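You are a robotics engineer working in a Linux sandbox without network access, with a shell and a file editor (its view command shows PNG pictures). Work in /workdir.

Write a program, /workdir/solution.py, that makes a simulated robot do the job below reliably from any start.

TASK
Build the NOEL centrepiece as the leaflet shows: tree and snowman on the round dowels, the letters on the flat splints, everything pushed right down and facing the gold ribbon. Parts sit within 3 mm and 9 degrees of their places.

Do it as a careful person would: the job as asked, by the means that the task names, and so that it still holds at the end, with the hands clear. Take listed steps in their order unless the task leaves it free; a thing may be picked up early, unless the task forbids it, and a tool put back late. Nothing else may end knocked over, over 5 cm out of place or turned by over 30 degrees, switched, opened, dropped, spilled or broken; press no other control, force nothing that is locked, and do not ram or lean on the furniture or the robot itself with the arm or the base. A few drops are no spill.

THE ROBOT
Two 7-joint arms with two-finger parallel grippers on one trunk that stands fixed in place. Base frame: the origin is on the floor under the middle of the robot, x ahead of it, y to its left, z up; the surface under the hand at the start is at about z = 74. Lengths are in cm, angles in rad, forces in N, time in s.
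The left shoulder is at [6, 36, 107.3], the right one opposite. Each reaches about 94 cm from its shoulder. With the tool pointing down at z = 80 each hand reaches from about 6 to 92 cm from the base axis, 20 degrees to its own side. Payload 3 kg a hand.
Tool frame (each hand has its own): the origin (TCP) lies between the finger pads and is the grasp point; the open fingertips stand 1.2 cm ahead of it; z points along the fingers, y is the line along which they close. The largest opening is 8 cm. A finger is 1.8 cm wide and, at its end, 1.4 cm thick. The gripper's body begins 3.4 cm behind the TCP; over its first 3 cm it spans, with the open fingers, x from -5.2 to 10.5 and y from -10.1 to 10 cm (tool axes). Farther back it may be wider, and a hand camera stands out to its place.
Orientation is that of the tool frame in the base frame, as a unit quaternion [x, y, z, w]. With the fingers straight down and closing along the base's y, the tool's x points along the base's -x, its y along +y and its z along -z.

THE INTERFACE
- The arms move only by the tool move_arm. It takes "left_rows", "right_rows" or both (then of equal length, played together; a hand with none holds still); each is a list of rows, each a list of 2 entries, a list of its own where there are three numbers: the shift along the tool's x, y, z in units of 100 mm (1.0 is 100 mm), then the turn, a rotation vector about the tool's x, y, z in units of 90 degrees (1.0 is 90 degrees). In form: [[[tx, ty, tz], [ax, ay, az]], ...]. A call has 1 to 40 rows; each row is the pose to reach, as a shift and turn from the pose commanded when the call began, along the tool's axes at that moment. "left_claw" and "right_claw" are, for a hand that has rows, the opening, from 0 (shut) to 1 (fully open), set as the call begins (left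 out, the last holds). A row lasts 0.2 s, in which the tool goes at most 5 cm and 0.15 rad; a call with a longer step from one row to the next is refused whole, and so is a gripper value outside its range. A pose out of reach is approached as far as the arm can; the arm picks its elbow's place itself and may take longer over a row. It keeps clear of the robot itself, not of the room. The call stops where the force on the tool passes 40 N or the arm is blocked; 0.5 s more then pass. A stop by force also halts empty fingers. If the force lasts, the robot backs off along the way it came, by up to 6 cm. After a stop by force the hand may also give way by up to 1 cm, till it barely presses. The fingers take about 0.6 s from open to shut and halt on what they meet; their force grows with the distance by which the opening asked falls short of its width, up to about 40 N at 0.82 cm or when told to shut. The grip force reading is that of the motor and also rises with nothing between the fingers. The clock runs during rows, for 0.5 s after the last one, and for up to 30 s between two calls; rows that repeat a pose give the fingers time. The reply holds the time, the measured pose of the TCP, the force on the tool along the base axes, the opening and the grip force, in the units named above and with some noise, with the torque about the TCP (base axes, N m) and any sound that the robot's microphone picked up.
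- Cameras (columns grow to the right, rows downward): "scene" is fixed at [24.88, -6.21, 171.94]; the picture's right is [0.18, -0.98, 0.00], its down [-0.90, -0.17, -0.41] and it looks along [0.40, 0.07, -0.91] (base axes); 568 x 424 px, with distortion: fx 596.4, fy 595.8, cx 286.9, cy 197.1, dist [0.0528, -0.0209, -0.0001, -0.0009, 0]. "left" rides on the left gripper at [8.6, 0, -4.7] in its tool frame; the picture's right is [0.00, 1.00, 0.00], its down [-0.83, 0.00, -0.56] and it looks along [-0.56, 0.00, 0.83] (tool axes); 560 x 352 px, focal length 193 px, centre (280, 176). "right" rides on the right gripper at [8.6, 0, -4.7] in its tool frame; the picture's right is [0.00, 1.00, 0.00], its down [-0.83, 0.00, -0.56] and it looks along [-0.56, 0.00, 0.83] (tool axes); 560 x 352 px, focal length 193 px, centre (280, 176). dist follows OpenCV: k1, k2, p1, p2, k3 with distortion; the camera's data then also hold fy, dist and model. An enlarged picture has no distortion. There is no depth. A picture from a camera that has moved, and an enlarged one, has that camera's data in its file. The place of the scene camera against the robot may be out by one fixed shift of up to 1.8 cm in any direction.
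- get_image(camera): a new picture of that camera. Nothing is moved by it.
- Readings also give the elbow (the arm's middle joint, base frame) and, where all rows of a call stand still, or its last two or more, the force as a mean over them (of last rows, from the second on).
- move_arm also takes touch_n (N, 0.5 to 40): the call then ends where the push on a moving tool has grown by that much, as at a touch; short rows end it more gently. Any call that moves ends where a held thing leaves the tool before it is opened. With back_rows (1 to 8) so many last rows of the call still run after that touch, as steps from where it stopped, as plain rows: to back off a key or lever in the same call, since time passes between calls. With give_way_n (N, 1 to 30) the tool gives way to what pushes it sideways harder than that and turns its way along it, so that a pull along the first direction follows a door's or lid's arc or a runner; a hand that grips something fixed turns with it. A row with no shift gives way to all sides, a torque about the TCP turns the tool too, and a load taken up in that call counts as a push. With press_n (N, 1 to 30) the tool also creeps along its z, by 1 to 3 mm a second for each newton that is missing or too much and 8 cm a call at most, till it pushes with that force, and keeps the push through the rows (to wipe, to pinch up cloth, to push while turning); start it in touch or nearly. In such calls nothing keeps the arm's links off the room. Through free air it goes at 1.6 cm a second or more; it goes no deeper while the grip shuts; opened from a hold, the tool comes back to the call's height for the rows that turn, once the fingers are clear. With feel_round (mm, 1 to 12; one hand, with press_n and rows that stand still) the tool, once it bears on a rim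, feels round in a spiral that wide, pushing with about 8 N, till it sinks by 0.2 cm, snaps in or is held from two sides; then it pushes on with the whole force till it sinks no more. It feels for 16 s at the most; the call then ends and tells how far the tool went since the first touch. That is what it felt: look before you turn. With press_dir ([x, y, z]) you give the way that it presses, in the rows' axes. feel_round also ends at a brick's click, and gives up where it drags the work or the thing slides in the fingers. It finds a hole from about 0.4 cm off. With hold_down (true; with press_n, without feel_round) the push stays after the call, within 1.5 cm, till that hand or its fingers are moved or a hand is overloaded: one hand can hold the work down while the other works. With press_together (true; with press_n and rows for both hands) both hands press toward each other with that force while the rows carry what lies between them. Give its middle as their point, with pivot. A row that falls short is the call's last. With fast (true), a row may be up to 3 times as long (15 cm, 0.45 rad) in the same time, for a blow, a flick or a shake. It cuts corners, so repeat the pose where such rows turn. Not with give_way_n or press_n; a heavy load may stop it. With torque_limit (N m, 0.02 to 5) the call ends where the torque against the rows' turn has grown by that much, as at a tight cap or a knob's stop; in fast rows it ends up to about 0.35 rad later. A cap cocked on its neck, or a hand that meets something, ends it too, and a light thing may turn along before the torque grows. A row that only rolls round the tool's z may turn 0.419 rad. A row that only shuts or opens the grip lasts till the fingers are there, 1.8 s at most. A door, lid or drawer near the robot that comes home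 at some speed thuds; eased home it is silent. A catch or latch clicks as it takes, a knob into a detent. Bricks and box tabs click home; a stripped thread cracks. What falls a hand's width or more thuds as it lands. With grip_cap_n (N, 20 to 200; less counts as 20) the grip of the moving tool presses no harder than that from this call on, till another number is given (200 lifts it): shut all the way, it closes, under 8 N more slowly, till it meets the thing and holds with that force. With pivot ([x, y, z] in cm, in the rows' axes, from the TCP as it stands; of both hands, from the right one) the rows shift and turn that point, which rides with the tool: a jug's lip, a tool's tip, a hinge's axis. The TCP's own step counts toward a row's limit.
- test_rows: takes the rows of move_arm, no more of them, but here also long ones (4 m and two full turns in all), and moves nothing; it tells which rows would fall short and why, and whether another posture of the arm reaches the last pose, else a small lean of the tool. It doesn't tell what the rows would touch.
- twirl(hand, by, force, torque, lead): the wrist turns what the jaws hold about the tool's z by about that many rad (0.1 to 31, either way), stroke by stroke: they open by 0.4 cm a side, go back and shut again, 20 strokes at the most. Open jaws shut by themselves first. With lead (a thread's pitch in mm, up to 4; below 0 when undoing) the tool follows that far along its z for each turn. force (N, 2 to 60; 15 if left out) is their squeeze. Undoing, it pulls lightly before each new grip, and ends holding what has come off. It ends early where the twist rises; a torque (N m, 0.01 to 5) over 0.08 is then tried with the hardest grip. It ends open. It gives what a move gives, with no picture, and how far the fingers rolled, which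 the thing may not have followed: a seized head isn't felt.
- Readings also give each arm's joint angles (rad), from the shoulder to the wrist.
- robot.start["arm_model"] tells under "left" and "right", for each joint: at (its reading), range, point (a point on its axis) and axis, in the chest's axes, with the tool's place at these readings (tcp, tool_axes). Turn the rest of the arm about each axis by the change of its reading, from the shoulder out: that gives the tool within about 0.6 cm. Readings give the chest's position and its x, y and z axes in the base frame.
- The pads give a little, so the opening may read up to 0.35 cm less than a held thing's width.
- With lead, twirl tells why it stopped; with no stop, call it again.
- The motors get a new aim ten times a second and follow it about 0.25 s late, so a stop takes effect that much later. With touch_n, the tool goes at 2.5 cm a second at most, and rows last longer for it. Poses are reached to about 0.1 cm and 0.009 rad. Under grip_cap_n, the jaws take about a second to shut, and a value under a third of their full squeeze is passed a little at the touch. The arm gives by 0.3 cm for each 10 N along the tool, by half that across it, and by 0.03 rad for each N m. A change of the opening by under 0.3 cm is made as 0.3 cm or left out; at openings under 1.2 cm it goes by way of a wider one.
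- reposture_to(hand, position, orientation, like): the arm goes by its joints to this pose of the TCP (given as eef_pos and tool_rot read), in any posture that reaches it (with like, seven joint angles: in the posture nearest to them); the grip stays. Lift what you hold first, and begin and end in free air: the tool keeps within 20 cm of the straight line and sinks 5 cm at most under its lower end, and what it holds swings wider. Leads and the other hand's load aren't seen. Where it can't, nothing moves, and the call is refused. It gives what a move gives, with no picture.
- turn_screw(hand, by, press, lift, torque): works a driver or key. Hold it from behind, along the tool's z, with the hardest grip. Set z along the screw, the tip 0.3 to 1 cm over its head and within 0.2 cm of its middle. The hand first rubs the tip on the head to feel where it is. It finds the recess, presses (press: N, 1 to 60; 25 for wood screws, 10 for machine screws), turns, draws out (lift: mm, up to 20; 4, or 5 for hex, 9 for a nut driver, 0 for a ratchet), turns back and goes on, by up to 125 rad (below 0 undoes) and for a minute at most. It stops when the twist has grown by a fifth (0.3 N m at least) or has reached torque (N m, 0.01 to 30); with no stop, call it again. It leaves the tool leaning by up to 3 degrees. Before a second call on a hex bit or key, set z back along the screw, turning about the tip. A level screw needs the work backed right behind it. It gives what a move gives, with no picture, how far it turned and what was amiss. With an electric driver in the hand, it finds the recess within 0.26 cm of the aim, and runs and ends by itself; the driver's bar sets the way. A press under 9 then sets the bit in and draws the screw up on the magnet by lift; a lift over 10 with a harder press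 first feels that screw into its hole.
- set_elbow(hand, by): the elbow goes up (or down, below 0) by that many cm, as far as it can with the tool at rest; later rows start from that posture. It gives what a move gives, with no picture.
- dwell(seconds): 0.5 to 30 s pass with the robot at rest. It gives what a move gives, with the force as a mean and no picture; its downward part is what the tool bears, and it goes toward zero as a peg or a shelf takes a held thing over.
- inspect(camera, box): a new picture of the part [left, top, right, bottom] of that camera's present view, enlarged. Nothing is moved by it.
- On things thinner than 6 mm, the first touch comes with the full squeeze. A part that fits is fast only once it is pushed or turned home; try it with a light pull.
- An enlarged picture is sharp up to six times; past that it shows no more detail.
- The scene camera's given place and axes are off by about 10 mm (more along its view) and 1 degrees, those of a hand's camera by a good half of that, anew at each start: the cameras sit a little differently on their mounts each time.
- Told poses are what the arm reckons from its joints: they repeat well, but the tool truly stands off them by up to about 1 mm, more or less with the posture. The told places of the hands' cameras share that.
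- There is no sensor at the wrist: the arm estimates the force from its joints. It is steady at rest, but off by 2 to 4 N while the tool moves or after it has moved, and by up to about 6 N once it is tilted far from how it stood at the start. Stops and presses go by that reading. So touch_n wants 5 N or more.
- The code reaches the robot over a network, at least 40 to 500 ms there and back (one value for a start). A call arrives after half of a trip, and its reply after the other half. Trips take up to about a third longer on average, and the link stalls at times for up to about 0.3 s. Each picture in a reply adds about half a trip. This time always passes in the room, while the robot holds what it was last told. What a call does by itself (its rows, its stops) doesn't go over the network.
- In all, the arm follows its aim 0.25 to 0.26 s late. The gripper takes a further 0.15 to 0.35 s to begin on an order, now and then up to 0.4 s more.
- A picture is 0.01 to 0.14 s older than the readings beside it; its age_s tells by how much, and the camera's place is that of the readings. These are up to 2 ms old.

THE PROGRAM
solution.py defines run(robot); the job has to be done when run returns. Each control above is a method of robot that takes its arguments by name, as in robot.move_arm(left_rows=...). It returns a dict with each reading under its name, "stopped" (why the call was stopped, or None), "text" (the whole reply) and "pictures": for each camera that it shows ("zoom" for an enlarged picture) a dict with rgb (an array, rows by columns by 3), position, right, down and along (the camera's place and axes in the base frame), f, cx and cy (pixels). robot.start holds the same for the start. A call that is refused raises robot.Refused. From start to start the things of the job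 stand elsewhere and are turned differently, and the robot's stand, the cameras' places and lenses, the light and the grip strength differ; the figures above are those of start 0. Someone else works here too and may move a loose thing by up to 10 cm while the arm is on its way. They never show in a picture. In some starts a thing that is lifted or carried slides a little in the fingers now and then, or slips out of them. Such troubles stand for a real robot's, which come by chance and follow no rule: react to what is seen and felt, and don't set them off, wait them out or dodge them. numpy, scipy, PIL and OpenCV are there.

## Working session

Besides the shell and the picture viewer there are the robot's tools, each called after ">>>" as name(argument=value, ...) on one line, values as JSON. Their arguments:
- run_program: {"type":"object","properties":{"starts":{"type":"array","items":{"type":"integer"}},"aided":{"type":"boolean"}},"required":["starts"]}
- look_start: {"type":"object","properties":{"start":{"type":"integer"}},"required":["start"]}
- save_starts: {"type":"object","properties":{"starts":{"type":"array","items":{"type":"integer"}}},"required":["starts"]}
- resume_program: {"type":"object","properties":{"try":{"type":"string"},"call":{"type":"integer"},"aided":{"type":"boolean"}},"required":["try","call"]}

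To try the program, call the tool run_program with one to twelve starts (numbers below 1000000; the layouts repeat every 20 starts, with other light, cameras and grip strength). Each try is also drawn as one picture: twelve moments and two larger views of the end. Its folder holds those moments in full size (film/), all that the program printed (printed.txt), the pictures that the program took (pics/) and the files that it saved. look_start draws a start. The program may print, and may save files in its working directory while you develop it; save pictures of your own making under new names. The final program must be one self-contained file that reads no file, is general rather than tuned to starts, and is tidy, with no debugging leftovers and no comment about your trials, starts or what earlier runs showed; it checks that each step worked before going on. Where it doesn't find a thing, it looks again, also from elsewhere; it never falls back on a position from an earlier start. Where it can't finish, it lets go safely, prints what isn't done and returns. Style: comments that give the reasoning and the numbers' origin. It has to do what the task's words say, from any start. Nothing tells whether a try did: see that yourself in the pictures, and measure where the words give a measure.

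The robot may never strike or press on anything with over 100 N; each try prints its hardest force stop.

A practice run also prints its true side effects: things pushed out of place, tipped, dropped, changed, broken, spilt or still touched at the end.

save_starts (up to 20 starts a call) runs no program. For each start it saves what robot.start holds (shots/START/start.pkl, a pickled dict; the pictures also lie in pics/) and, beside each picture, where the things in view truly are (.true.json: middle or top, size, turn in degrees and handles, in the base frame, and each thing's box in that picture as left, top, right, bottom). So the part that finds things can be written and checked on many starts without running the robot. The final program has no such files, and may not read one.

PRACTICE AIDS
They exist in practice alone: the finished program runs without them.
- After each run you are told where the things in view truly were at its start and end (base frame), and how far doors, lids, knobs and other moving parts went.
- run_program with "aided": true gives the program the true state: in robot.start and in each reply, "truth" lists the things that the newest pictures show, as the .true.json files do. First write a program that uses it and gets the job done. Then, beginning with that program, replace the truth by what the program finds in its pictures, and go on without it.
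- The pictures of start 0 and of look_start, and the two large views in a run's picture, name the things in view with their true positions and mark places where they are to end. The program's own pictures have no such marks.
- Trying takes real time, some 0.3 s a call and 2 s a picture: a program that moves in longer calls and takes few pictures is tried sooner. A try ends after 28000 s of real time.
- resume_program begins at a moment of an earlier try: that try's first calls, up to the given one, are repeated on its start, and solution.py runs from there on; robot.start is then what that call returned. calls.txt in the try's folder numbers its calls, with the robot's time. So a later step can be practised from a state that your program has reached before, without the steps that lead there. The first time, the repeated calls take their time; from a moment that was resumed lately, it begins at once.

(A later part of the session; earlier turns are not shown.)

View /tmp/m1.png

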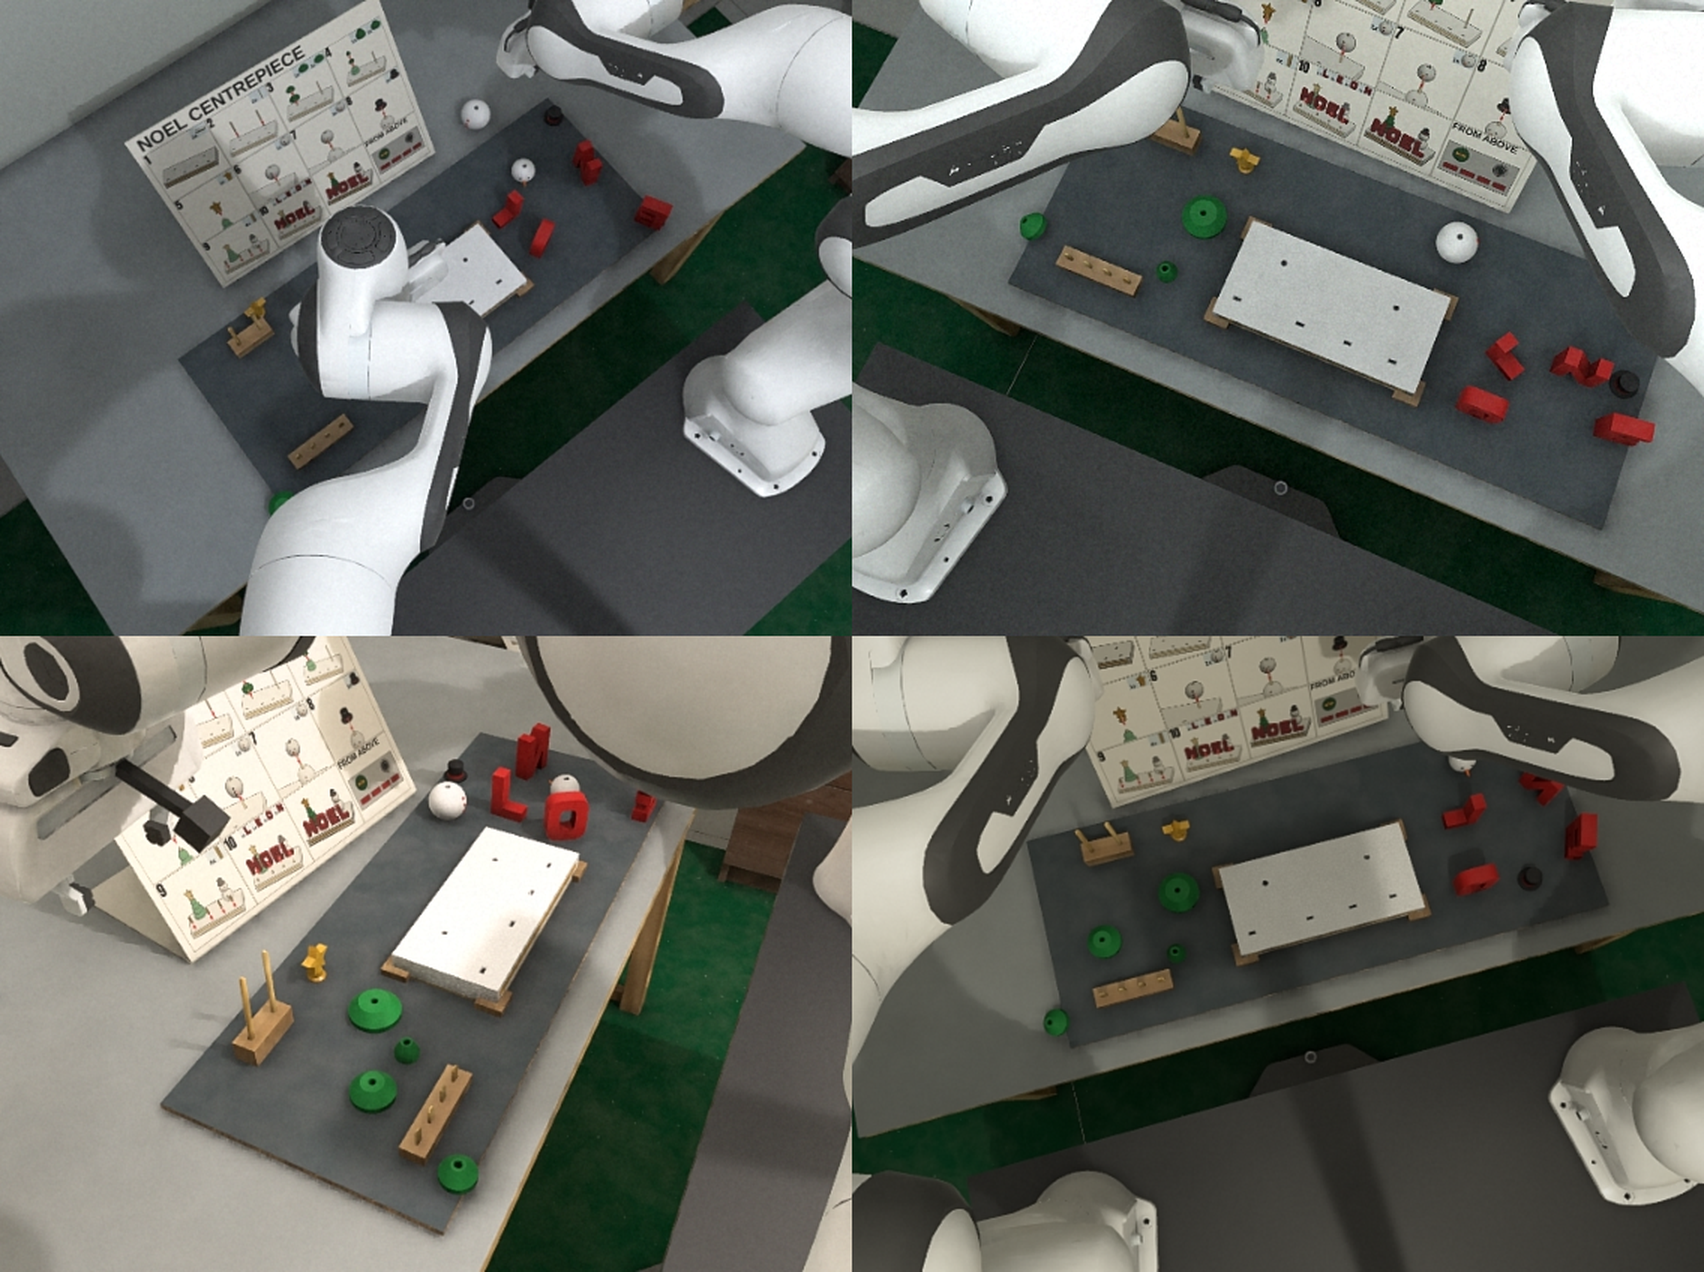

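```bash
cd /workdir; python3 -c "
import json,pickle
import numpy as np
for i in range(20):
    s=pickle.load(open(f'shots/{i}/start.pkl','rb'))
    T={}
    for c in ['scene','left','right']:
        for t in json.load(open(f'shots/{i}/pics/000_{c}.true.json'))['things']:
            T[(t['name'],tuple(t['centre']))]=t
    p=s['pictures']
    print('==',i,'scene',p['scene']['position'],p['scene']['f'],p['scene']['rgb'].shape,'hand',p['left']['f'],p['right']['f'],p['left']['rgb'].shape,'chest',s['chest position'],s['chest axes'][0])
    print('  '+' | '.join(f\"{t['name'].replace('green tree ','').replace('bamboo ','').replace('red letter ','').replace('snowman ','').replace('round ','').replace('flat ','').replace('gold tree ','')} {t['centre'][0]},{t['centre'][1]},{t['centre'][2]} y{t['yaw']:.0f}\"+(f\" T{t['tilt']}\" if t['tilt'] else '') for t in T.values()))
"
```

```text
== 0 scene [ 24.88  -6.21 171.94] 596.4 (424, 568, 3) hand 193.4 193.4 (352, 560, 3) chest [-0.01, -0.0, 107.29] [1.0, 0.0, 0.0]
  dowel 74.1,23.9,80.4 y-90 T2 | dowel 74.3,20.1,80.4 y-90 T1 | splint 54.3,26.8,76.5 y-90 | splint 54.3,24.2,76.5 y-90 | splint 54.3,21.6,76.5 y-90 | splint 54.3,19.0,76.5 y-90 | largest tier 65.8,14.0,75.9 y-90 | large tier 48.1,20.3,75.7 y165 T19 | small tier 68.3,23.6,75.9 y31 | smallest tier 60.3,19.5,75.9 y-107 | star 74.2,12.0,77.1 y-90 | body 74.2,-21.5,77.1 y-90 | head 67.8,-34.7,76.6 y95 | black hat 63.3,-42.0,75.9 y147 | n 60.4,-30.0,78.0 y110 | o 56.3,-25.4,78.0 y-90
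== 1 scene [  6.03  -3.88 175.5 ] 552.9 (424, 568, 3) hand 193.4 193.4 (352, 560, 3) chest [0.02, -0.0, 107.3] [1.0, 0.0004, 0.0]
  dowel 54.1,33.9,80.4 y-90 T2 | dowel 54.1,30.0,80.4 y-90 T1 | splint 34.3,36.8,76.5 y-90 | splint 34.3,34.2,76.5 y-90 | splint 34.3,31.6,76.5 y-90 | splint 34.3,29.0,76.5 y-90 | largest tier 45.8,24.0,75.9 y-90 | large tier 32.9,43.8,75.7 y-178 T20 | small tier 49.5,40.6,75.9 y-52 | smallest tier 37.8,23.8,75.9 y-90 | star 54.2,22.0,77.1 y-90 | body 53.7,-8.0,77.1 y-103 | head 42.7,-31.6,76.6 y-168 | black hat 30.4,-24.0,75.9 y77 | n 45.9,-26.3,78.0 y2 | o 36.3,-15.3,78.0 y-90
== 2 scene [  5.79 -35.27 207.01] 597.4 (424, 568, 3) hand 193.4 193.4 (352, 560, 3) chest [0.02, 0.0, 107.29] [1.0, 0.0004, 0.0]
  dowel 59.1,18.9,80.4 y-90 T2 | dowel 59.1,15.0,80.4 y-90 T1 | largest tier 50.8,9.0,75.9 y-90 | large tier 50.8,17.0,75.9 y-90 | small tier 34.0,22.7,75.9 y-115 | smallest tier 42.8,8.8,75.9 y-90 | star 59.2,7.0,77.1 y-90 | body 57.5,-28.0,77.1 y-166 | head 44.6,-39.7,76.6 y-12 | black hat 61.9,-39.1,75.9 y73 | n 52.6,-44.1,78.0 y139 | o 43.1,-33.2,78.0 y-147 | e 35.9,-44.2,78.0 y-106 | l 53.8,-34.3,78.0 y-16 | white foam plinth 45.8,-10.0,76.3 y-90 | centrepiece leaflet 78.0,-2.0,87.3 y-86
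== 3 scene [ 27.86  73.34 143.29] 552.6 (424, 568, 3) hand 193.4 193.4 (352, 560, 3) chest [-0.0, 0.01, 107.31] [1.0, 0.0004, 0.0]
  dowel 74.1,33.9,80.4 y-90 T2 | dowel 74.3,30.1,80.4 y-90 T1 | splint 54.3,36.8,76.5 y-90 | splint 54.3,34.2,76.5 y-90 | splint 54.3,31.6,76.5 y-90 | splint 54.3,29.0,76.5 y-90 | largest tier 65.8,24.0,75.9 y-90 | large tier 77.1,40.0,75.9 y179 | small tier 49.9,31.8,75.9 y159 | smallest tier 57.5,25.7,75.9 y-25 | star 74.2,22.0,77.1 y-90 | body 75.4,-7.6,77.1 y138 | head 56.0,-22.4,76.6 y146 | black hat 70.5,-27.1,75.9 y-113 | n 64.8,-24.3,78.0 y-90 | o 56.3,-15.3,78.0 y-90
== 4 scene [ 12.69  18.89 212.06] 597.4 (424, 568, 3) hand 193.4 193.4 (352, 560, 3) chest [0.01, -0.0, 107.3] [1.0, 0.0004, 0.0]
  dowel 59.1,18.9,80.4 y-90 T2 | dowel 59.1,15.0,80.4 y-90 T1 | splint 39.3,21.8,76.5 y-90 | splint 39.3,19.2,76.5 y-90 | largest tier 50.8,9.0,75.9 y-90 | large tier 34.9,27.8,75.9 y79 | small tier 33.3,-0.6,75.7 y-169 T31 | smallest tier 42.8,8.8,75.9 y-90 | star 62.3,13.7,77.1 y97 | body 68.3,-35.5,76.2 y-165 | head 54.7,-34.7,76.6 y-124 | black hat 60.2,-46.2,75.9 y101 | n 49.2,-43.6,78.0 y164 | o 43.5,-29.1,78.0 y-63 | e 35.9,-46.1,78.0 y28 | l 50.8,-27.9,78.0 y93
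== 5 scene [ 14.46  -5.83 180.08] 595.5 (424, 568, 3) hand 193.4 193.4 (352, 560, 3) chest [0.01, 0.01, 107.32] [1.0, 0.0004, 0.0]
  dowel 54.1,28.9,80.4 y-90 T2 | dowel 54.1,25.0,80.4 y-90 T1 | splint 34.3,31.8,76.5 y-90 | splint 34.3,29.2,76.5 y-90 | splint 34.3,26.6,76.5 y-90 | splint 34.3,24.0,76.5 y-90 | largest tier 45.8,19.0,75.9 y-90 | large tier 55.8,39.1,75.6 y-83 T17 | small tier 36.5,38.5,75.8 y-12 T32 | smallest tier 37.5,20.4,75.9 y84 | star 54.2,17.0,77.1 y-90 | body 54.0,-11.1,77.1 y20 | head 53.9,-35.3,76.6 y39 | black hat 45.7,-35.3,75.9 y-113 | n 44.8,-29.3,78.0 y-90 | o 36.3,-20.3,78.0 y-90
== 6 scene [ 19.32  61.45 144.24] 587.6 (424, 568, 3) hand 193.4 193.4 (352, 560, 3) chest [-0.01, -0.0, 107.29] [1.0, 0.0004, 0.0]
  dowel 59.1,18.9,80.4 y-90 T2 | dowel 59.1,15.0,80.4 y-90 T1 | splint 39.3,21.8,76.5 y-90 | splint 39.3,19.2,76.5 y-90 | splint 39.3,16.6,76.5 y-90 | splint 39.3,14.0,76.5 y-90 | largest tier 50.8,9.0,75.9 y-90 | large tier 46.0,18.2,75.9 y-90 | small tier 34.9,22.7,75.9 y-46 | smallest tier 45.3,12.4,75.9 y108 | star 59.2,7.0,77.1 y-90 | body 59.2,-26.5,77.1 y-90 | head 46.8,-36.8,76.6 y67 | black hat 62.1,-35.4,75.9 y-19 | n 53.0,-41.4,78.0 y78 | o 43.6,-29.0,78.0 y34
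== 7 scene [ 16.51   6.47 178.77] 512.6 (424, 568, 3) hand 193.4 193.4 (352, 560, 3) chest [0.0, -0.0, 107.3] [1.0, 0.0004, 0.0]
  dowel 54.1,23.9,80.4 y-90 T2 | dowel 54.1,20.0,80.4 y-90 T1 | largest tier 45.8,14.0,75.9 y-90 | large tier 41.7,25.4,75.9 y173 | small tier 32.7,34.2,75.5 y-129 T20 | smallest tier 37.6,16.3,75.9 y170 | star 54.2,12.0,77.1 y-90 | body 66.1,-31.5,76.2 y-68 | head 53.7,-29.5,76.6 y-90 | black hat 35.1,-33.6,75.9 y-22 | n 47.4,-38.6,78.0 y26 | o 36.3,-25.3,78.0 y-90 | e 38.4,-40.9,78.0 y159 | l 46.0,-26.7,78.0 y88 | white foam plinth 40.8,-5.0,76.3 y-90 | centrepiece work board 43.8,-5.0,75.6 y-90
== 8 scene [  2.8   59.25 138.44] 467.2 (424, 568, 3) hand 193.4 193.4 (352, 560, 3) chest [0.01, 0.0, 107.31] [1.0, 0.0004, 0.0]
  dowel 64.1,33.9,80.4 y-90 T2 | dowel 64.1,30.0,80.4 y-90 T1 | splint 44.3,36.8,76.5 y-90 | splint 44.3,34.2,76.5 y-90 | splint 44.3,31.6,76.5 y-90 | splint 44.3,29.0,76.5 y-90 | largest tier 55.8,24.0,75.9 y-90 | large tier 37.6,37.6,75.6 y-125 T16 | small tier 50.5,37.4,75.9 y-5 | smallest tier 48.7,28.5,75.9 y-139 | star 63.8,0.1,77.1 y-12 | body 62.9,-11.2,77.1 y-11 | head 68.8,-24.7,76.6 y114 | black hat 47.2,-30.6,75.9 y18 | n 61.0,-30.3,78.0 y162 | o 46.3,-15.3,78.0 y-90
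== 9 scene [  7.69  57.71 142.91] 597.4 (424, 568, 3) hand 193.4 193.4 (352, 560, 3) chest [-0.0, -0.0, 107.3] [1.0, 0.0, 0.0]
  dowel 59.1,18.9,80.4 y-90 T2 | dowel 59.3,15.1,80.4 y-90 T2 | splint 39.3,21.8,76.5 y-90 | splint 39.3,19.2,76.5 y-90 | splint 39.3,16.6,76.5 y-90 | splint 39.3,14.0,76.5 y-90 | largest tier 50.8,9.0,75.9 y-90 | large tier 33.2,23.6,75.7 y72 T20 | small tier 33.3,2.4,75.8 y25 T30 | smallest tier 42.8,8.8,75.9 y-90 | star 59.2,7.0,77.1 y-90 | body 60.1,-20.2,77.1 y91 | head 63.7,-40.8,76.6 y2 | black hat 43.3,-38.2,75.9 y43 | n 51.1,-35.2,78.0 y-178 | o 37.4,-30.9,78.0 y178
== 10 scene [ 23.47 -63.3  146.18] 560.5 (424, 568, 3) hand 193.4 193.4 (352, 560, 3) chest [-0.02, 0.01, 107.31] [1.0, 0.0, 0.0]
  dowel 64.1,33.9,80.4 y-90 T2 | dowel 64.3,30.1,80.4 y-90 T1 | splint 44.3,36.8,76.5 y-90 | splint 44.3,34.2,76.5 y-90 | splint 44.3,31.6,76.5 y-90 | splint 44.3,29.0,76.5 y-90 | largest tier 55.8,24.0,75.9 y-90 | large tier 40.2,31.9,75.9 y99 | small tier 41.0,10.5,75.9 y-95 | smallest tier 48.7,28.8,75.9 y-75 | star 71.2,27.4,76.2 y59 | body 75.4,-25.0,76.2 y8 | head 63.6,-19.5,76.6 y-90 | black hat 61.3,-27.9,75.9 y154 | n 53.3,-24.5,78.0 y94 | o 46.3,-15.4,78.0 y-90
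== 11 scene [ 13.65 -14.95 172.77] 554.6 (424, 568, 3) hand 193.4 193.4 (352, 560, 3) chest [0.02, 0.02, 107.28] [1.0, 0.0, 0.0]
  dowel 59.1,28.9,80.4 y-90 T2 | dowel 59.3,25.1,80.4 y-90 T1 | splint 39.3,24.0,76.5 y-90 | largest tier 50.8,19.0,75.9 y-90 | large tier 34.9,16.2,75.9 y63 | small tier 62.8,33.5,75.9 y-44 | smallest tier 47.0,24.6,75.9 y89 | star 59.2,17.0,77.1 y-90 | body 57.9,-12.0,77.1 y65 | head 59.4,-25.1,76.6 y-146 | black hat 60.7,-31.1,75.9 y-90 | n 49.8,-29.4,78.0 y-90 | o 45.2,-21.0,78.0 y-26 | e 45.7,-29.1,78.0 y-98 | l 52.6,-21.7,78.0 y15 | centrepiece leaflet 76.7,-7.1,87.3 y-95
== 12 scene [ 20.79  68.48 145.68] 578.9 (424, 568, 3) hand 193.4 193.4 (352, 560, 3) chest [-0.01, 0.0, 107.29] [1.0, 0.0, 0.0]
  dowel 64.1,33.9,80.4 y-90 T2 | dowel 64.1,30.0,80.4 y-90 T1 | splint 44.3,36.8,76.5 y-90 | splint 44.3,34.2,76.5 y-90 | splint 44.3,31.6,76.5 y-90 | splint 44.3,29.0,76.5 y-90 | largest tier 55.8,24.0,75.9 y-90 | large tier 50.0,30.6,75.9 y171 | small tier 64.1,41.1,75.9 y153 | smallest tier 47.8,23.8,75.9 y-90 | star 64.2,22.0,77.1 y-90 | body 62.3,-8.5,77.1 y4 | head 51.0,-30.8,76.6 y-79 | black hat 67.6,-27.3,75.9 y-20 | n 53.4,-22.8,78.0 y71 | o 43.1,-15.9,78.0 y149
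== 13 scene [ 19.39   2.71 170.58] 452.3 (424, 568, 3) hand 193.4 193.4 (352, 560, 3) chest [-0.01, -0.0, 107.29] [1.0, 0.0004, 0.0]
  dowel 64.1,23.9,80.4 y-90 T2 | dowel 64.1,20.0,80.4 y-90 T1 | largest tier 55.8,14.0,75.9 y-90 | large tier 37.5,17.1,75.6 y152 T15 | small tier 49.9,20.6,75.9 y-111 | smallest tier 60.8,-11.0,75.9 y170 | star 64.2,12.0,77.1 y-90 | body 61.6,-16.9,77.1 y-154 | head 60.1,-37.6,76.6 y-92 | black hat 66.7,-36.0,75.9 y-94 | n 48.3,-40.1,78.0 y-42 | o 44.5,-29.0,78.0 y24 | e 42.0,-40.6,78.0 y27 | l 57.0,-27.0,78.0 y116 | white foam plinth 50.8,-5.0,76.3 y-90 | centrepiece work board 53.8,-5.0,75.6 y-90
== 14 scene [  9.15 -64.19 148.78] 597.4 (424, 568, 3) hand 193.4 193.4 (352, 560, 3) chest [-0.0, -0.0, 107.31] [1.0, 0.0004, 0.0]
  dowel 59.1,23.9,80.4 y-90 T2 | dowel 59.3,20.1,80.4 y-90 T1 | splint 39.3,26.8,76.5 y-90 | splint 39.3,24.2,76.5 y-90 | splint 39.3,21.6,76.5 y-90 | splint 39.3,19.0,76.5 y-90 | largest tier 50.8,14.0,75.9 y-90 | large tier 51.3,29.8,75.9 y-5 | small tier 34.9,33.9,75.6 y168 T23 | smallest tier 43.0,17.1,75.9 y124 | star 59.2,12.0,77.1 y-90 | body 56.9,-20.4,77.1 y35 | head 55.5,-30.5,76.6 y100 | black hat 57.0,-40.7,75.9 y121 | n 56.6,-35.5,78.0 y-6 | o 40.9,-23.6,78.0 y-177
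== 15 scene [ -2.77 124.65 179.61] 597.4 (424, 568, 3) hand 193.4 193.4 (352, 560, 3) chest [0.01, -0.0, 107.3] [1.0, 0.0, 0.0]
  dowel 59.1,23.9,80.4 y-90 T2 | dowel 59.3,20.1,80.4 y-90 T1 | largest tier 53.2,18.2,75.9 y-155 | large tier 36.2,32.6,75.9 y-103 | small tier 58.2,31.9,75.9 y52 | smallest tier 42.8,18.8,75.9 y-93 | star 59.2,12.0,77.1 y-90 | body 57.1,-20.9,77.1 y24 | head 51.7,-41.4,76.6 y33 | black hat 64.6,-36.3,75.7 y57 T25 | n 49.8,-34.4,78.0 y-90 | o 44.0,-29.3,78.0 y-67 | e 40.7,-39.1,78.0 y-94 | l 49.8,-25.2,78.0 y-90 | white foam plinth 45.8,-5.0,76.3 y-90 | centrepiece work board 48.8,-5.0,75.6 y-90
== 16 scene [ 20.33   1.08 176.03] 563.9 (424, 568, 3) hand 193.4 193.4 (352, 560, 3) chest [-0.01, -0.01, 107.31] [1.0, 0.0004, 0.0]
  dowel 64.1,23.9,80.4 y-90 T2 | dowel 64.1,20.0,80.4 y-90 T1 | splint 44.3,26.8,76.5 y-90 | splint 44.3,24.2,76.5 y-90 | largest tier 53.6,17.9,75.9 y-1 | large tier 51.4,28.0,75.9 y-5 | small tier 59.5,32.2,75.9 y141 | smallest tier 47.8,13.8,75.9 y-90 | star 64.2,12.0,77.1 y-90 | body 61.7,-15.3,77.1 y67 | head 61.7,-38.4,76.6 y112 | black hat 50.4,-39.8,75.9 y-27 | n 55.2,-35.2,78.0 y95 | o 46.3,-25.3,78.0 y-90 | e 43.8,-36.7,78.0 y23 | l 51.0,-23.1,78.0 y36
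== 17 scene [ 21.89  15.93 181.19] 488.6 (424, 568, 3) hand 193.4 193.4 (352, 560, 3) chest [-0.01, -0.0, 107.3] [1.0, 0.0004, 0.0]
  dowel 59.1,28.9,80.4 y-90 T2 | dowel 59.1,25.0,80.4 y-90 T1 | largest tier 50.8,19.0,75.9 y-90 | large tier 54.2,26.0,75.9 y86 | small tier 33.2,32.3,75.7 y-131 T32 | smallest tier 42.8,18.8,75.9 y-90 | star 46.0,24.7,77.1 y-171 | body 71.9,-30.0,76.2 y-129 | head 58.7,-24.5,76.6 y-90 | black hat 62.6,-36.6,75.9 y79 | n 46.9,-34.8,78.0 y30 | o 38.1,-21.7,78.0 y-13 | e 38.8,-30.2,78.0 y20 | l 48.2,-24.1,78.0 y-118 | white foam plinth 45.8,0.0,76.3 y-90 | centrepiece work board 48.8,0.0,75.6 y-90
== 18 scene [ 11.93  58.98 152.25] 597.4 (424, 568, 3) hand 193.4 193.4 (352, 560, 3) chest [0.01, -0.01, 107.29] [1.0, 0.0, 0.0]
  dowel 59.1,23.9,80.4 y-90 T2 | dowel 59.1,20.0,80.4 y-90 T1 | splint 39.3,26.8,76.5 y-90 | splint 39.3,24.2,76.5 y-90 | splint 39.3,21.6,76.5 y-90 | splint 39.3,19.0,76.5 y-90 | largest tier 50.8,14.0,75.9 y-90 | large tier 45.3,23.1,75.9 y180 | small tier 33.2,30.7,75.7 y-88 T30 | smallest tier 42.8,13.8,75.9 y-90 | star 59.2,12.0,77.1 y-90 | body 57.6,-18.1,77.1 y-166 | head 61.8,-30.7,76.6 y-173 | black hat 62.1,-36.9,75.9 y167 | n 51.4,-34.4,78.0 y173 | o 44.5,-27.9,78.0 y-12
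== 19 scene [ -0.26  12.41 176.68] 597.4 (424, 568, 3) hand 193.4 193.4 (352, 560, 3) chest [0.0, -0.0, 107.29] [1.0, 0.0, 0.0]
  dowel 54.1,28.9,80.4 y-90 T2 | dowel 54.3,25.1,80.4 y-90 T2 | splint 34.3,31.8,76.5 y-90 | splint 34.3,29.2,76.5 y-90 | splint 34.3,26.6,76.5 y-90 | splint 34.3,24.0,76.5 y-90 | largest tier 45.8,19.0,75.9 y-90 | large tier 39.4,34.0,75.9 y70 | small tier 27.8,28.3,75.6 y137 T23 | smallest tier 37.7,21.4,75.9 y-124 | star 54.2,17.0,77.1 y-90 | body 52.2,-11.5,77.1 y28 | head 59.0,-34.8,76.6 y33 | black hat 31.6,-30.2,75.9 y177 | n 41.2,-31.1,78.0 y-134 | o 36.1,-23.3,78.0 y174
```

```bash
cd /workdir; cat > solution.py <<'EOF'
import numpy as np
from PIL import Image
def run(robot):
    print([a for a in dir(robot) if not a.startswith('_')])
    boxes=[[70,0,310,200],[85,60,175,135],[140,25,230,100],[190,5,280,80],[105,95,195,170],[160,65,250,140],[210,45,300,120],[125,130,215,205],[180,100,270,175],[225,75,315,150]]
    for i,b in enumerate(boxes):
        r=robot.inspect(camera='scene',box=b)
        z=r['pictures']['zoom']
        print({k:(v.shape if k=='rgb' else v) for k,v in z.items()}, r['time_s'] if 'time_s' in r else None)
        if i==0: print(r['text']); print(r.keys())
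EOF
```

```text
(no output)
```

>>> run_program(starts=[4], aided=true)

```text
start 4: the program ran to its end; ended at 2 s after 10 calls; force stops 0; side effects: none; picture: runs/003_start4/film.png
truly, at the start (base frame, cm): round bamboo dowel middle [59.1, 18.9, 80.4], turned -90.0 degrees; round bamboo dowel middle [59.1, 15.0, 80.4], turned -90.0 degrees; flat bamboo splint middle [39.3, 21.8, 76.5], turned -90.0 degrees; flat bamboo splint middle [39.3, 19.2, 76.5], turned -90.0 degrees; largest green tree tier middle [50.8, 9.0, 75.9], turned -90.0 degrees; large green tree tier middle [34.9, 27.8, 75.9], turned 79.0 degrees; small green tree tier middle [33.3, -0.6, 75.7], turned -169.0 degrees; smallest green tree tier middle [42.8, 8.8, 75.9], turned -90.0 degrees; gold tree star middle [62.3, 13.7, 77.1], turned 97.0 degrees; snowman body middle [68.3, -35.5, 76.2], turned -165.0 degrees; snowman head middle [54.7, -34.7, 76.6], turned -124.0 degrees; black snowman hat middle [60.2, -46.2, 75.9], turned 101.0 degrees; red letter n middle [49.2, -43.6, 78.0], turned 164.0 degrees; red letter o middle [43.5, -29.1, 78.0], turned -63.0 degrees; red letter e middle [35.9, -46.1, 78.0], turned 28.0 degrees; red letter l middle [50.8, -27.9, 78.0], turned 93.0 degrees
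truly, at the end (base frame, cm): round bamboo dowel middle [59.1, 18.9, 80.4], turned -90.0 degrees; round bamboo dowel middle [59.1, 15.0, 80.4], turned -90.0 degrees; flat bamboo splint middle [39.3, 21.8, 76.5], turned -90.0 degrees; flat bamboo splint middle [39.3, 19.2, 76.5], turned -90.0 degrees; largest green tree tier middle [50.8, 9.0, 75.9], turned -90.0 degrees; large green tree tier middle [34.9, 27.8, 75.9], turned 79.0 degrees; small green tree tier middle [33.3, -0.6, 75.7], turned -169.0 degrees; smallest green tree tier middle [42.8, 8.8, 75.9], turned -90.0 degrees; gold tree star middle [62.3, 13.7, 77.1], turned 97.0 degrees; snowman body middle [68.3, -35.5, 76.2], turned -165.0 degrees; snowman head middle [54.7, -34.7, 76.6], turned -124.0 degrees; black snowman hat middle [60.2, -46.2, 75.9], turned 101.0 degrees; red letter n middle [49.2, -43.6, 78.0], turned 164.0 degrees; red letter o middle [43.5, -29.1, 78.0], turned -63.0 degrees; red letter e middle [35.9, -46.1, 78.0], turned 28.0 degrees; red letter l middle [50.8, -27.9, 78.0], turned 93.0 degrees
imes; it has an f, cx and cy of its own
dict_keys(['stopped', 'text', '2.12 times; it has an f, cx and cy of its own', 'truth', 'pictures'])
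{'position': array([ 12.69,  18.89, 212.06]), 'right': array([-0.6191, -0.7853,  0.    ]), 'down': array([-0.7528,  0.5935, -0.2846]), 'along': array([ 0.2235, -0.1762, -0.9586]), 'f': 3365.1, 'cx': 1162.1, 'cy': 769.0, 'age_s': 0.096, 'rgb': (421, 568, 3)} None
{'position': array([ 12.69,  18.89, 212.06]), 'right': array([-0.6191, -0.7853,  0.    ]), 'down': array([-0.7528,  0.5935, -0.2846]), 'along': array([ 0.2235, -0.1762, -0.9586]), 'f': 3368.9, 'cx': 855.3, 'cy': 966.5, 'age_s': 0.106, 'rgb': (421, 568, 3)} None
{'position': array([ 12.69,  18.89, 212.06]), 'right': array([-0.6191, -0.7853,  0.    ]), 'down': array([-0.7528,  0.5935, -0.2846]), 'along': array([ 0.2235, -0.1762, -0.9586]), 'f': 3376.6, 'cx': 575.9, 'cy': 1081.0, 'age_s': 0.116, 'rgb': (421, 568, 3)} None
{'position': array([ 12.69,  18.89, 212.06]), 'right': array([-0.6191, -0.7853,  0.    ]), 'down': array([-0.7528,  0.5935, -0.2846]), 'along': array([ 0.2235, -0.1762, -0.9586]), 'f': 3361.2, 'cx': 1050.5, 'cy': 572.9, 'age_s': 0.093, 'rgb': (421, 568, 3)} None
{'position': array([ 12.69,  18.89, 212.06]), 'right': array([-0.6191, -0.7853,  0.    ]), 'down': array([-0.7528,  0.5935, -0.2846]), 'along': array([ 0.2235, -0.1762, -0.9586]), 'f': 3361.2, 'cx': 742.9, 'cy': 741.6, 'age_s': 0.1, 'rgb': (421, 568, 3)} None
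{'position': array([ 12.69,  18.89, 212.06]), 'right': array([-0.6191, -0.7853,  0.    ]), 'down': array([-0.7528,  0.5935, -0.2846]), 'along': array([ 0.2235, -0.1762, -0.9586]), 'f': 3368.9, 'cx': 463.3, 'cy': 855.3, 'age_s': 0.091, 'rgb': (421, 568, 3)} None
{'position': array([ 12.69,  18.89, 212.06]), 'right': array([-0.6191, -0.7853,  0.    ]), 'down': array([-0.7528,  0.5935, -0.2846]), 'along': array([ 0.2235, -0.1762, -0.9586]), 'f': 3357.3, 'cx': 938.6, 'cy': 376.8, 'age_s': 0.111, 'rgb': (421, 568, 3)} None
{'position': array([ 12.69,  18.89, 212.06]), 'right': array([-0.6191, -0.7853,  0.    ]), 'down': array([-0.7528,  0.5935, -0.2846]), 'along': array([ 0.2235, -0.1762, -0.9586]), 'f': 3357.3, 'cx': 631.0, 'cy': 545.3, 'age_s': 0.098, 'rgb': (421, 568, 3)} None
{'position': array([ 12.69,  18.89, 212.06]), 'right': array([-0.6191, -0.7853,  0.    ]), 'down': array([-0.7528,  0.5935, -0.2846]), 'along': array([ 0.2235, -0.1762, -0.9586]), 'f': 3361.2, 'cx': 378.8, 'cy': 686.2, 'age_s': 0.108, 'rgb': (421, 568, 3)} None
```

```bash
cd /workdir; ls -R runs/003_start4 | head -60; head -c 1500 runs/003_start4/printed.txt; cat runs/003_start4/calls.txt
```

```text
runs/003_start4:
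calls.txt
film
film.png
pics
printed.txt
solution.py

runs/003_start4/film:
00_0s.png
01_0s.png
02_0s.png
03_0s.png
04_0s.png
05_0s.png
06_2s.png
07_2s.png
08_2s.png
09_2s.png
10_2s.png
11_2s.png

runs/003_start4/pics:
000_left.json
000_left.png
000_right.json
000_right.png
000_scene.json
000_scene.png
001_zoom.json
001_zoom.png
002_zoom.json
002_zoom.png
003_zoom.json
003_zoom.png
004_zoom.json
004_zoom.png
005_zoom.json
005_zoom.png
006_zoom.json
006_zoom.png
007_zoom.json
007_zoom.png
008_zoom.json
008_zoom.png
009_zoom.json
009_zoom.png
010_zoom.json
010_zoom.png
['Refused', 'start']
{'position': array([ 12.69,  18.89, 212.06]), 'right': array([-0.6191, -0.7853,  0.    ]), 'down': array([-0.7528,  0.5935, -0.2846]), 'along': array([ 0.2235, -0.1762, -0.9586]), 'f': 1263.6, 'cx': 487.1, 'cy': 415.0, 'age_s': 0.118, 'rgb': (421, 568, 3)} None
2.12 times; it has an f, cx and cy of its own
dict_keys(['stopped', 'text', '2.12 times; it has an f, cx and cy of its own', 'truth', 'pictures'])
{'position': array([ 12.69,  18.89, 212.06]), 'right': array([-0.6191, -0.7853,  0.    ]), 'down': array([-0.7528,  0.5935, -0.2846]), 'along': array([ 0.2235, -0.1762, -0.9586]), 'f': 3365.1, 'cx': 1162.1, 'cy': 769.0, 'age_s': 0.096, 'rgb': (421, 568, 3)} None
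{'position': array([ 12.69,  18.89, 212.06]), 'right': array([-0.6191, -0.7853,  0.    ]), 'down': array([-0.7528,  0.5935, -0.2846]), 'along': array([ 0.2235, -0.1762, -0.9586]), 'f': 3368.9, 'cx': 855.3, 'cy': 966.5, 'age_s': 0.106, 'rgb': (421, 568, 3)} None
{'position': array([ 12.69,  18.89, 212.06]), 'right': array([-0.6191, -0.7853,  0.    ]), 'down': array([-0.7528,  0.5935, -0.2846]), 'along': array([ 0.2235, -0.1762, -0.9586]), 'f': 3376.6, 'cx': 575.9, 'cy': 1081.0, 'age_s': 0.116, 'rgb': (421, 568, 3)} None
{'position': array([ 12.69,  18.89, 212.06]), 'right': array([-0.6191, -0.7853,  0.    ]), 'down': array([-0.7528,  0.5935, -0.2846]), 'along': array([ 0.2235, -0.1762, -0.9586]), 'f': 3361.2, 'cx': 1050.5, 'cy': 572.9, 'age_s': 0.093, 'rgb': (421, 568, 3)} None
{'position': array(1 0.1 s inspect
2 0.3 s inspect
3 0.5 s inspect
4 0.7 s inspect
5 0.9 s inspect
6 1.2 s inspect
7 1.4 s inspect
8 1.6 s inspect
9 1.8 s inspect
10 2.0 s inspect
```

View /workdir/runs/003_start4/film.png

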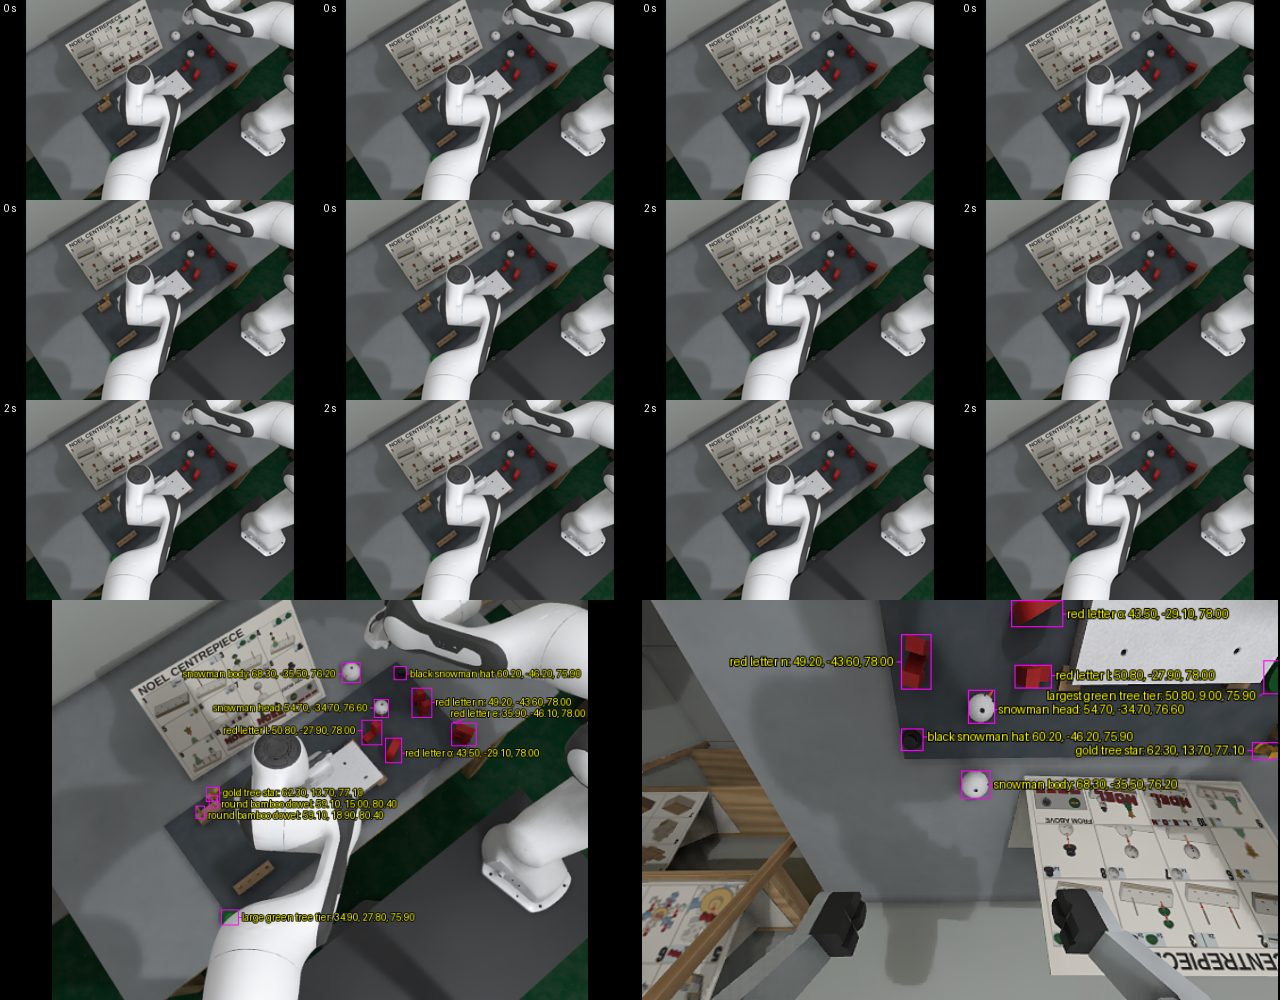

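```bash
cd /workdir; mkdir -p dev; cat > dev/base0.py <<'EOF'
import numpy as np, time, pickle, os
from scipy.spatial.transform import Rotation as Rot
from PIL import Image

DOWN=np.array([[-1.,0,0],[0,1,0],[0,0,-1]])
def Rz(a): return Rot.from_euler('z',a).as_matrix()
def Ry(a): return Rot.from_euler('y',a).as_matrix()
def Rx(a): return Rot.from_euler('x',a).as_matrix()
class Arm:
    def __init__(s,robot,name):
        s.robot=robot; s.name=name; s.read(robot.start)
    def read(s,r):
        n=s.name
        s.p=np.array(r[n+'_eef_pos']); s.R=Rot.from_quat(r[n+'_tool_rot']).as_matrix()
        s.F=np.array(r[n+'_contact_force']); s.w=r[n+'_gripper_width']; s.last=r
    def rows(s,p,R,step=4.0,turn=0.13,hold=0):
        d=s.R.T@(np.array(p)-s.p); rv=Rot.from_matrix(s.R.T@R).as_rotvec()
        n=int(max(1,np.ceil(np.linalg.norm(d)/step),np.ceil(np.linalg.norm(rv)/turn)))
        rows=[[list(d*k/n/10),list(rv*k/n/(np.pi/2))] for k in range(1,n+1)]
        return rows+[rows[-1]]*hold
    def go(s,p,R,claw=None,step=4.0,turn=0.13,hold=0,**kw):
        rows=s.rows(p,R,step,turn,hold)
        a={s.name+'_rows':rows}
        if claw is not None: a[s.name+'_claw']=claw
        r=s.robot.move_arm(**a,**kw); s.read(r); return r
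EOF
cat dev/base0.py > solution.py; cat >> solution.py <<'EOF'
def run(robot):
    print(os.getcwd(), os.listdir('.'))
    R=Arm(robot,'right'); L=Arm(robot,'left')
    L.go([45,45,105],DOWN)
    for k,(p,RR) in enumerate([([60,-12,104],Ry(-0.25)@DOWN)]):
        r=R.go(p,RR); print(r['text']); print(r.keys(), r['pictures'].keys())
        r=R.go(p,RR); print(r['text'])
        r=robot.get_image(camera='right'); print(r['text'], r.keys())
        r=robot.get_image(camera='scene')
    for b in [[60,40,310,200],[250,40,500,200],[60,170,310,330],[250,170,500,330]]:
        r=robot.inspect(camera='right',box=b)
        print(r['text'], r['pictures']['zoom']['rgb'].shape)
EOF
```

```text
(no output)
```

>>> run_program(starts=[4], aided=true)

```text
start 4: the program ran to its end; ended at 7 s after 9 calls; force stops 0; side effects: none; picture: runs/004_start4/film.png
truly, at the start (base frame, cm): round bamboo dowel middle [59.1, 18.9, 80.4], turned -90.0 degrees; round bamboo dowel middle [59.1, 15.0, 80.4], turned -90.0 degrees; flat bamboo splint middle [39.3, 21.8, 76.5], turned -90.0 degrees; flat bamboo splint middle [39.3, 19.2, 76.5], turned -90.0 degrees; largest green tree tier middle [50.8, 9.0, 75.9], turned -90.0 degrees; large green tree tier middle [34.9, 27.8, 75.9], turned 79.0 degrees; small green tree tier middle [33.3, -0.6, 75.7], turned -169.0 degrees; smallest green tree tier middle [42.8, 8.8, 75.9], turned -90.0 degrees; gold tree star middle [62.3, 13.7, 77.1], turned 97.0 degrees; snowman body middle [68.3, -35.5, 76.2], turned -165.0 degrees; snowman head middle [54.7, -34.7, 76.6], turned -124.0 degrees; black snowman hat middle [60.2, -46.2, 75.9], turned 101.0 degrees; red letter n middle [49.2, -43.6, 78.0], turned 164.0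 degrees; red letter o middle [43.5, -29.1, 78.0], turned -63.0 degrees; red letter e middle [35.9, -46.1, 78.0], turned 28.0 degrees; red letter l middle [50.8, -27.9, 78.0], turned 93.0 degrees
truly, at the end (base frame, cm): round bamboo dowel middle [59.1, 18.9, 80.4], turned -90.0 degrees; round bamboo dowel middle [59.1, 15.0, 80.4], turned -90.0 degrees; flat bamboo splint middle [39.3, 21.8, 76.5], turned -90.0 degrees; flat bamboo splint middle [39.3, 19.2, 76.5], turned -90.0 degrees; largest green tree tier middle [50.8, 9.0, 75.9], turned -90.0 degrees; large green tree tier middle [34.9, 27.8, 75.9], turned 79.0 degrees; small green tree tier middle [33.3, -0.6, 75.7], turned -169.0 degrees; smallest green tree tier middle [42.8, 8.8, 75.9], turned -90.0 degrees; gold tree star middle [62.3, 13.7, 77.1], turned 97.0 degrees; snowman body middle [68.3, -35.5, 76.2], turned -165.0 degrees; snowman head middle [54.7, -34.7, 76.6], turned -124.0 degrees; black snowman hat middle [60.2, -46.2, 75.9], turned 101.0 degrees; red letter n middle [49.2, -43.6, 78.0], turned 164.0 degrees; red letter o middle [43.5, -29.1, 78.0], turned -63.0 degrees; red letter e middle [35.9, -46.1, 78.0], turned 28.0 degrees; red letter l middle [50.8, -27.9, 78.0], turned 93.0 degrees
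/workdir/runs/004_start4 ['.link', 'solution.py', 'printed.txt', 'pics']
time_s: 4.9
left_eef_pos: [45.04, 44.99, 104.99]
left_tool_rot: [0.0, 1.0, 0.0, 0.0]
left_contact_force: [0.4, 0.0, -0.5]
left_wrist_torque: [-0.1, 0.07, -0.1]
left_gripper_width: 7.99
left_grasp_force: 0.1
left_joint angles: [0.234, -0.468, -0.438, 2.56, -0.227, 1.021, -0.042]
left_elbow: [-0.6, 41.2, 138.89]
right_eef_pos: [60.04, -11.92, 104.03]
right_tool_rot: [0.003, 0.992, -0.001, 0.123]
right_contact_force: [-0.8, -1.6, -1.9]
right_wrist_torque: [0.13, 0.13, 0.0]
right_gripper_width: 7.99
right_grasp_force: 0.0
right_joint angles: [0.162, 0.066, 0.279, 2.14, -0.188, 0.726, 0.571]
right_elbow: [15.49, -32.09, 138.3]
right joints allow a turn about the tool's z of: [1.396, -4.189]
chest position: [-0.0, -0.02, 107.3]
chest axes: [[1.0, 0.0, 0.0001], [0.0, 1.0, 0.0002], [-0.0001, -0.0002, 1.0]]
dict_keys(['stopped', 'text', 'time_s', 'left_eef_pos', 'left_tool_rot', 'left_contact_force', 'left_wrist_torque', 'left_gripper_width', 'left_grasp_force', 'left_joint angles', 'left_elbow', 'right_eef_pos', 'right_tool_rot', 'right_contact_force', 'right_wrist_torque', 'right_gripper_width', 'right_grasp_force', 'right_joint angles', 'right_elbow', "right joints allow a turn about the tool's z of", 'chest position', 'chest axes', 'truth', 'pictures']) dict_keys([])
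time_s: 5.8
left_eef_pos: [45.05, 45.0, 104.99]
left_tool_rot: [0.0, 1.0, 0.0, 0.0]
left_contact_force: [-0.1, 0.1, -0.4]
left_wrist_torque: [-0.14, -0.02, -0.09]
left_gripper_width: 7.99
left_grasp_force: 0.1
left_joint angles: [0.234, -0.468, -0.44, 2.56, -0.227, 1.021, -0.042]
left_elbow: [-0.6, 41.2, 138.89]
right_eef_pos: [59.95, -12.06, 103.91]
right_tool_rot: [-0.003, 0.992, -0.002, 0.126]
right_contact_force: [1.1, -0.8, -2.4]
right_wrist_torque: [0.12, 0.19, -0.05]
right_gripper_width: 7.99
right_grasp_force: 0.0
right_joint angles: [0.162, 0.061, 0.278, 2.15, -0.194, 0.712, 0.564]
right_elbow: [15.29, -32.21, 138.4]
right joints allow a turn about the tool's z of: [1.396, -4.189]
chest position: [0.01, -0.0, 107.3]
chest axes: [[1.0, 0.0, 0.0], [0.0, 1.0, 0.0], [0.0, 0.0, 1.0]]
taken dict_keys(['stopped', 'text', 'taken', 'truth', 'pictures'])
2.20 times; it has an f, cx and cy of its own (352, 560, 3)
2.20 times; it has an f, cx and cy of its own (352, 560, 3)
2.20 times; it has an f, cx and cy of its own (352, 560, 3)
2.20 times; it has an f, cx and cy of its own (352, 560, 3)
```

```bash
cd /workdir; ls runs/004_start4/pics; cat > dev/mont.py <<'EOF'
import sys
from PIL import Image, ImageDraw
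def mont(files,out,cols=2,scale=1.0,rot=False,label=True):
    ims=[Image.open(f).convert('RGB') for f in files]
    W=max(i.width for i in ims); H=max(i.height for i in ims)
    W=int(W*scale);H=int(H*scale)
    rows=(len(ims)+cols-1)//cols
    m=Image.new('RGB',(W*cols,H*rows))
    for k,i in enumerate(ims):
        if rot: i=i.rotate(180)
        i=i.resize((int(i.width*scale),int(i.height*scale)),Image.LANCZOS)
        if label: ImageDraw.Draw(i).text((3,3),files[k].split('/')[-1][:-4],fill=(255,255,0))
        m.paste(i,((k%cols)*W,(k//cols)*H))
    m.save(out)
if __name__=='__main__':
    a=sys.argv[1:]; cols=2; scale=1.0; rot=False; out='/tmp/m.png'
    while a[0].startswith('-'):
        o=a.pop(0)
        if o=='-c': cols=int(a.pop(0))
        if o=='-s': scale=float(a.pop(0))
        if o=='-r': rot=True
        if o=='-o': out=a.pop(0)
    mont(a,out,cols,scale,rot)
EOF
cd runs/004_start4/pics; python3 /workdir/dev/mont.py -r -s 1.4 $(ls *_zoom.png | sort -r) $(ls *right.png | tail -1)
```

```text
000_left.json
000_left.png
000_right.json
000_right.png
000_scene.json
000_scene.png
005_right.json
005_right.png
006_scene.json
006_scene.png
007_zoom.json
007_zoom.png
008_zoom.json
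008_zoom.png
009_zoom.json
009_zoom.png
010_zoom.json
010_zoom.png
```

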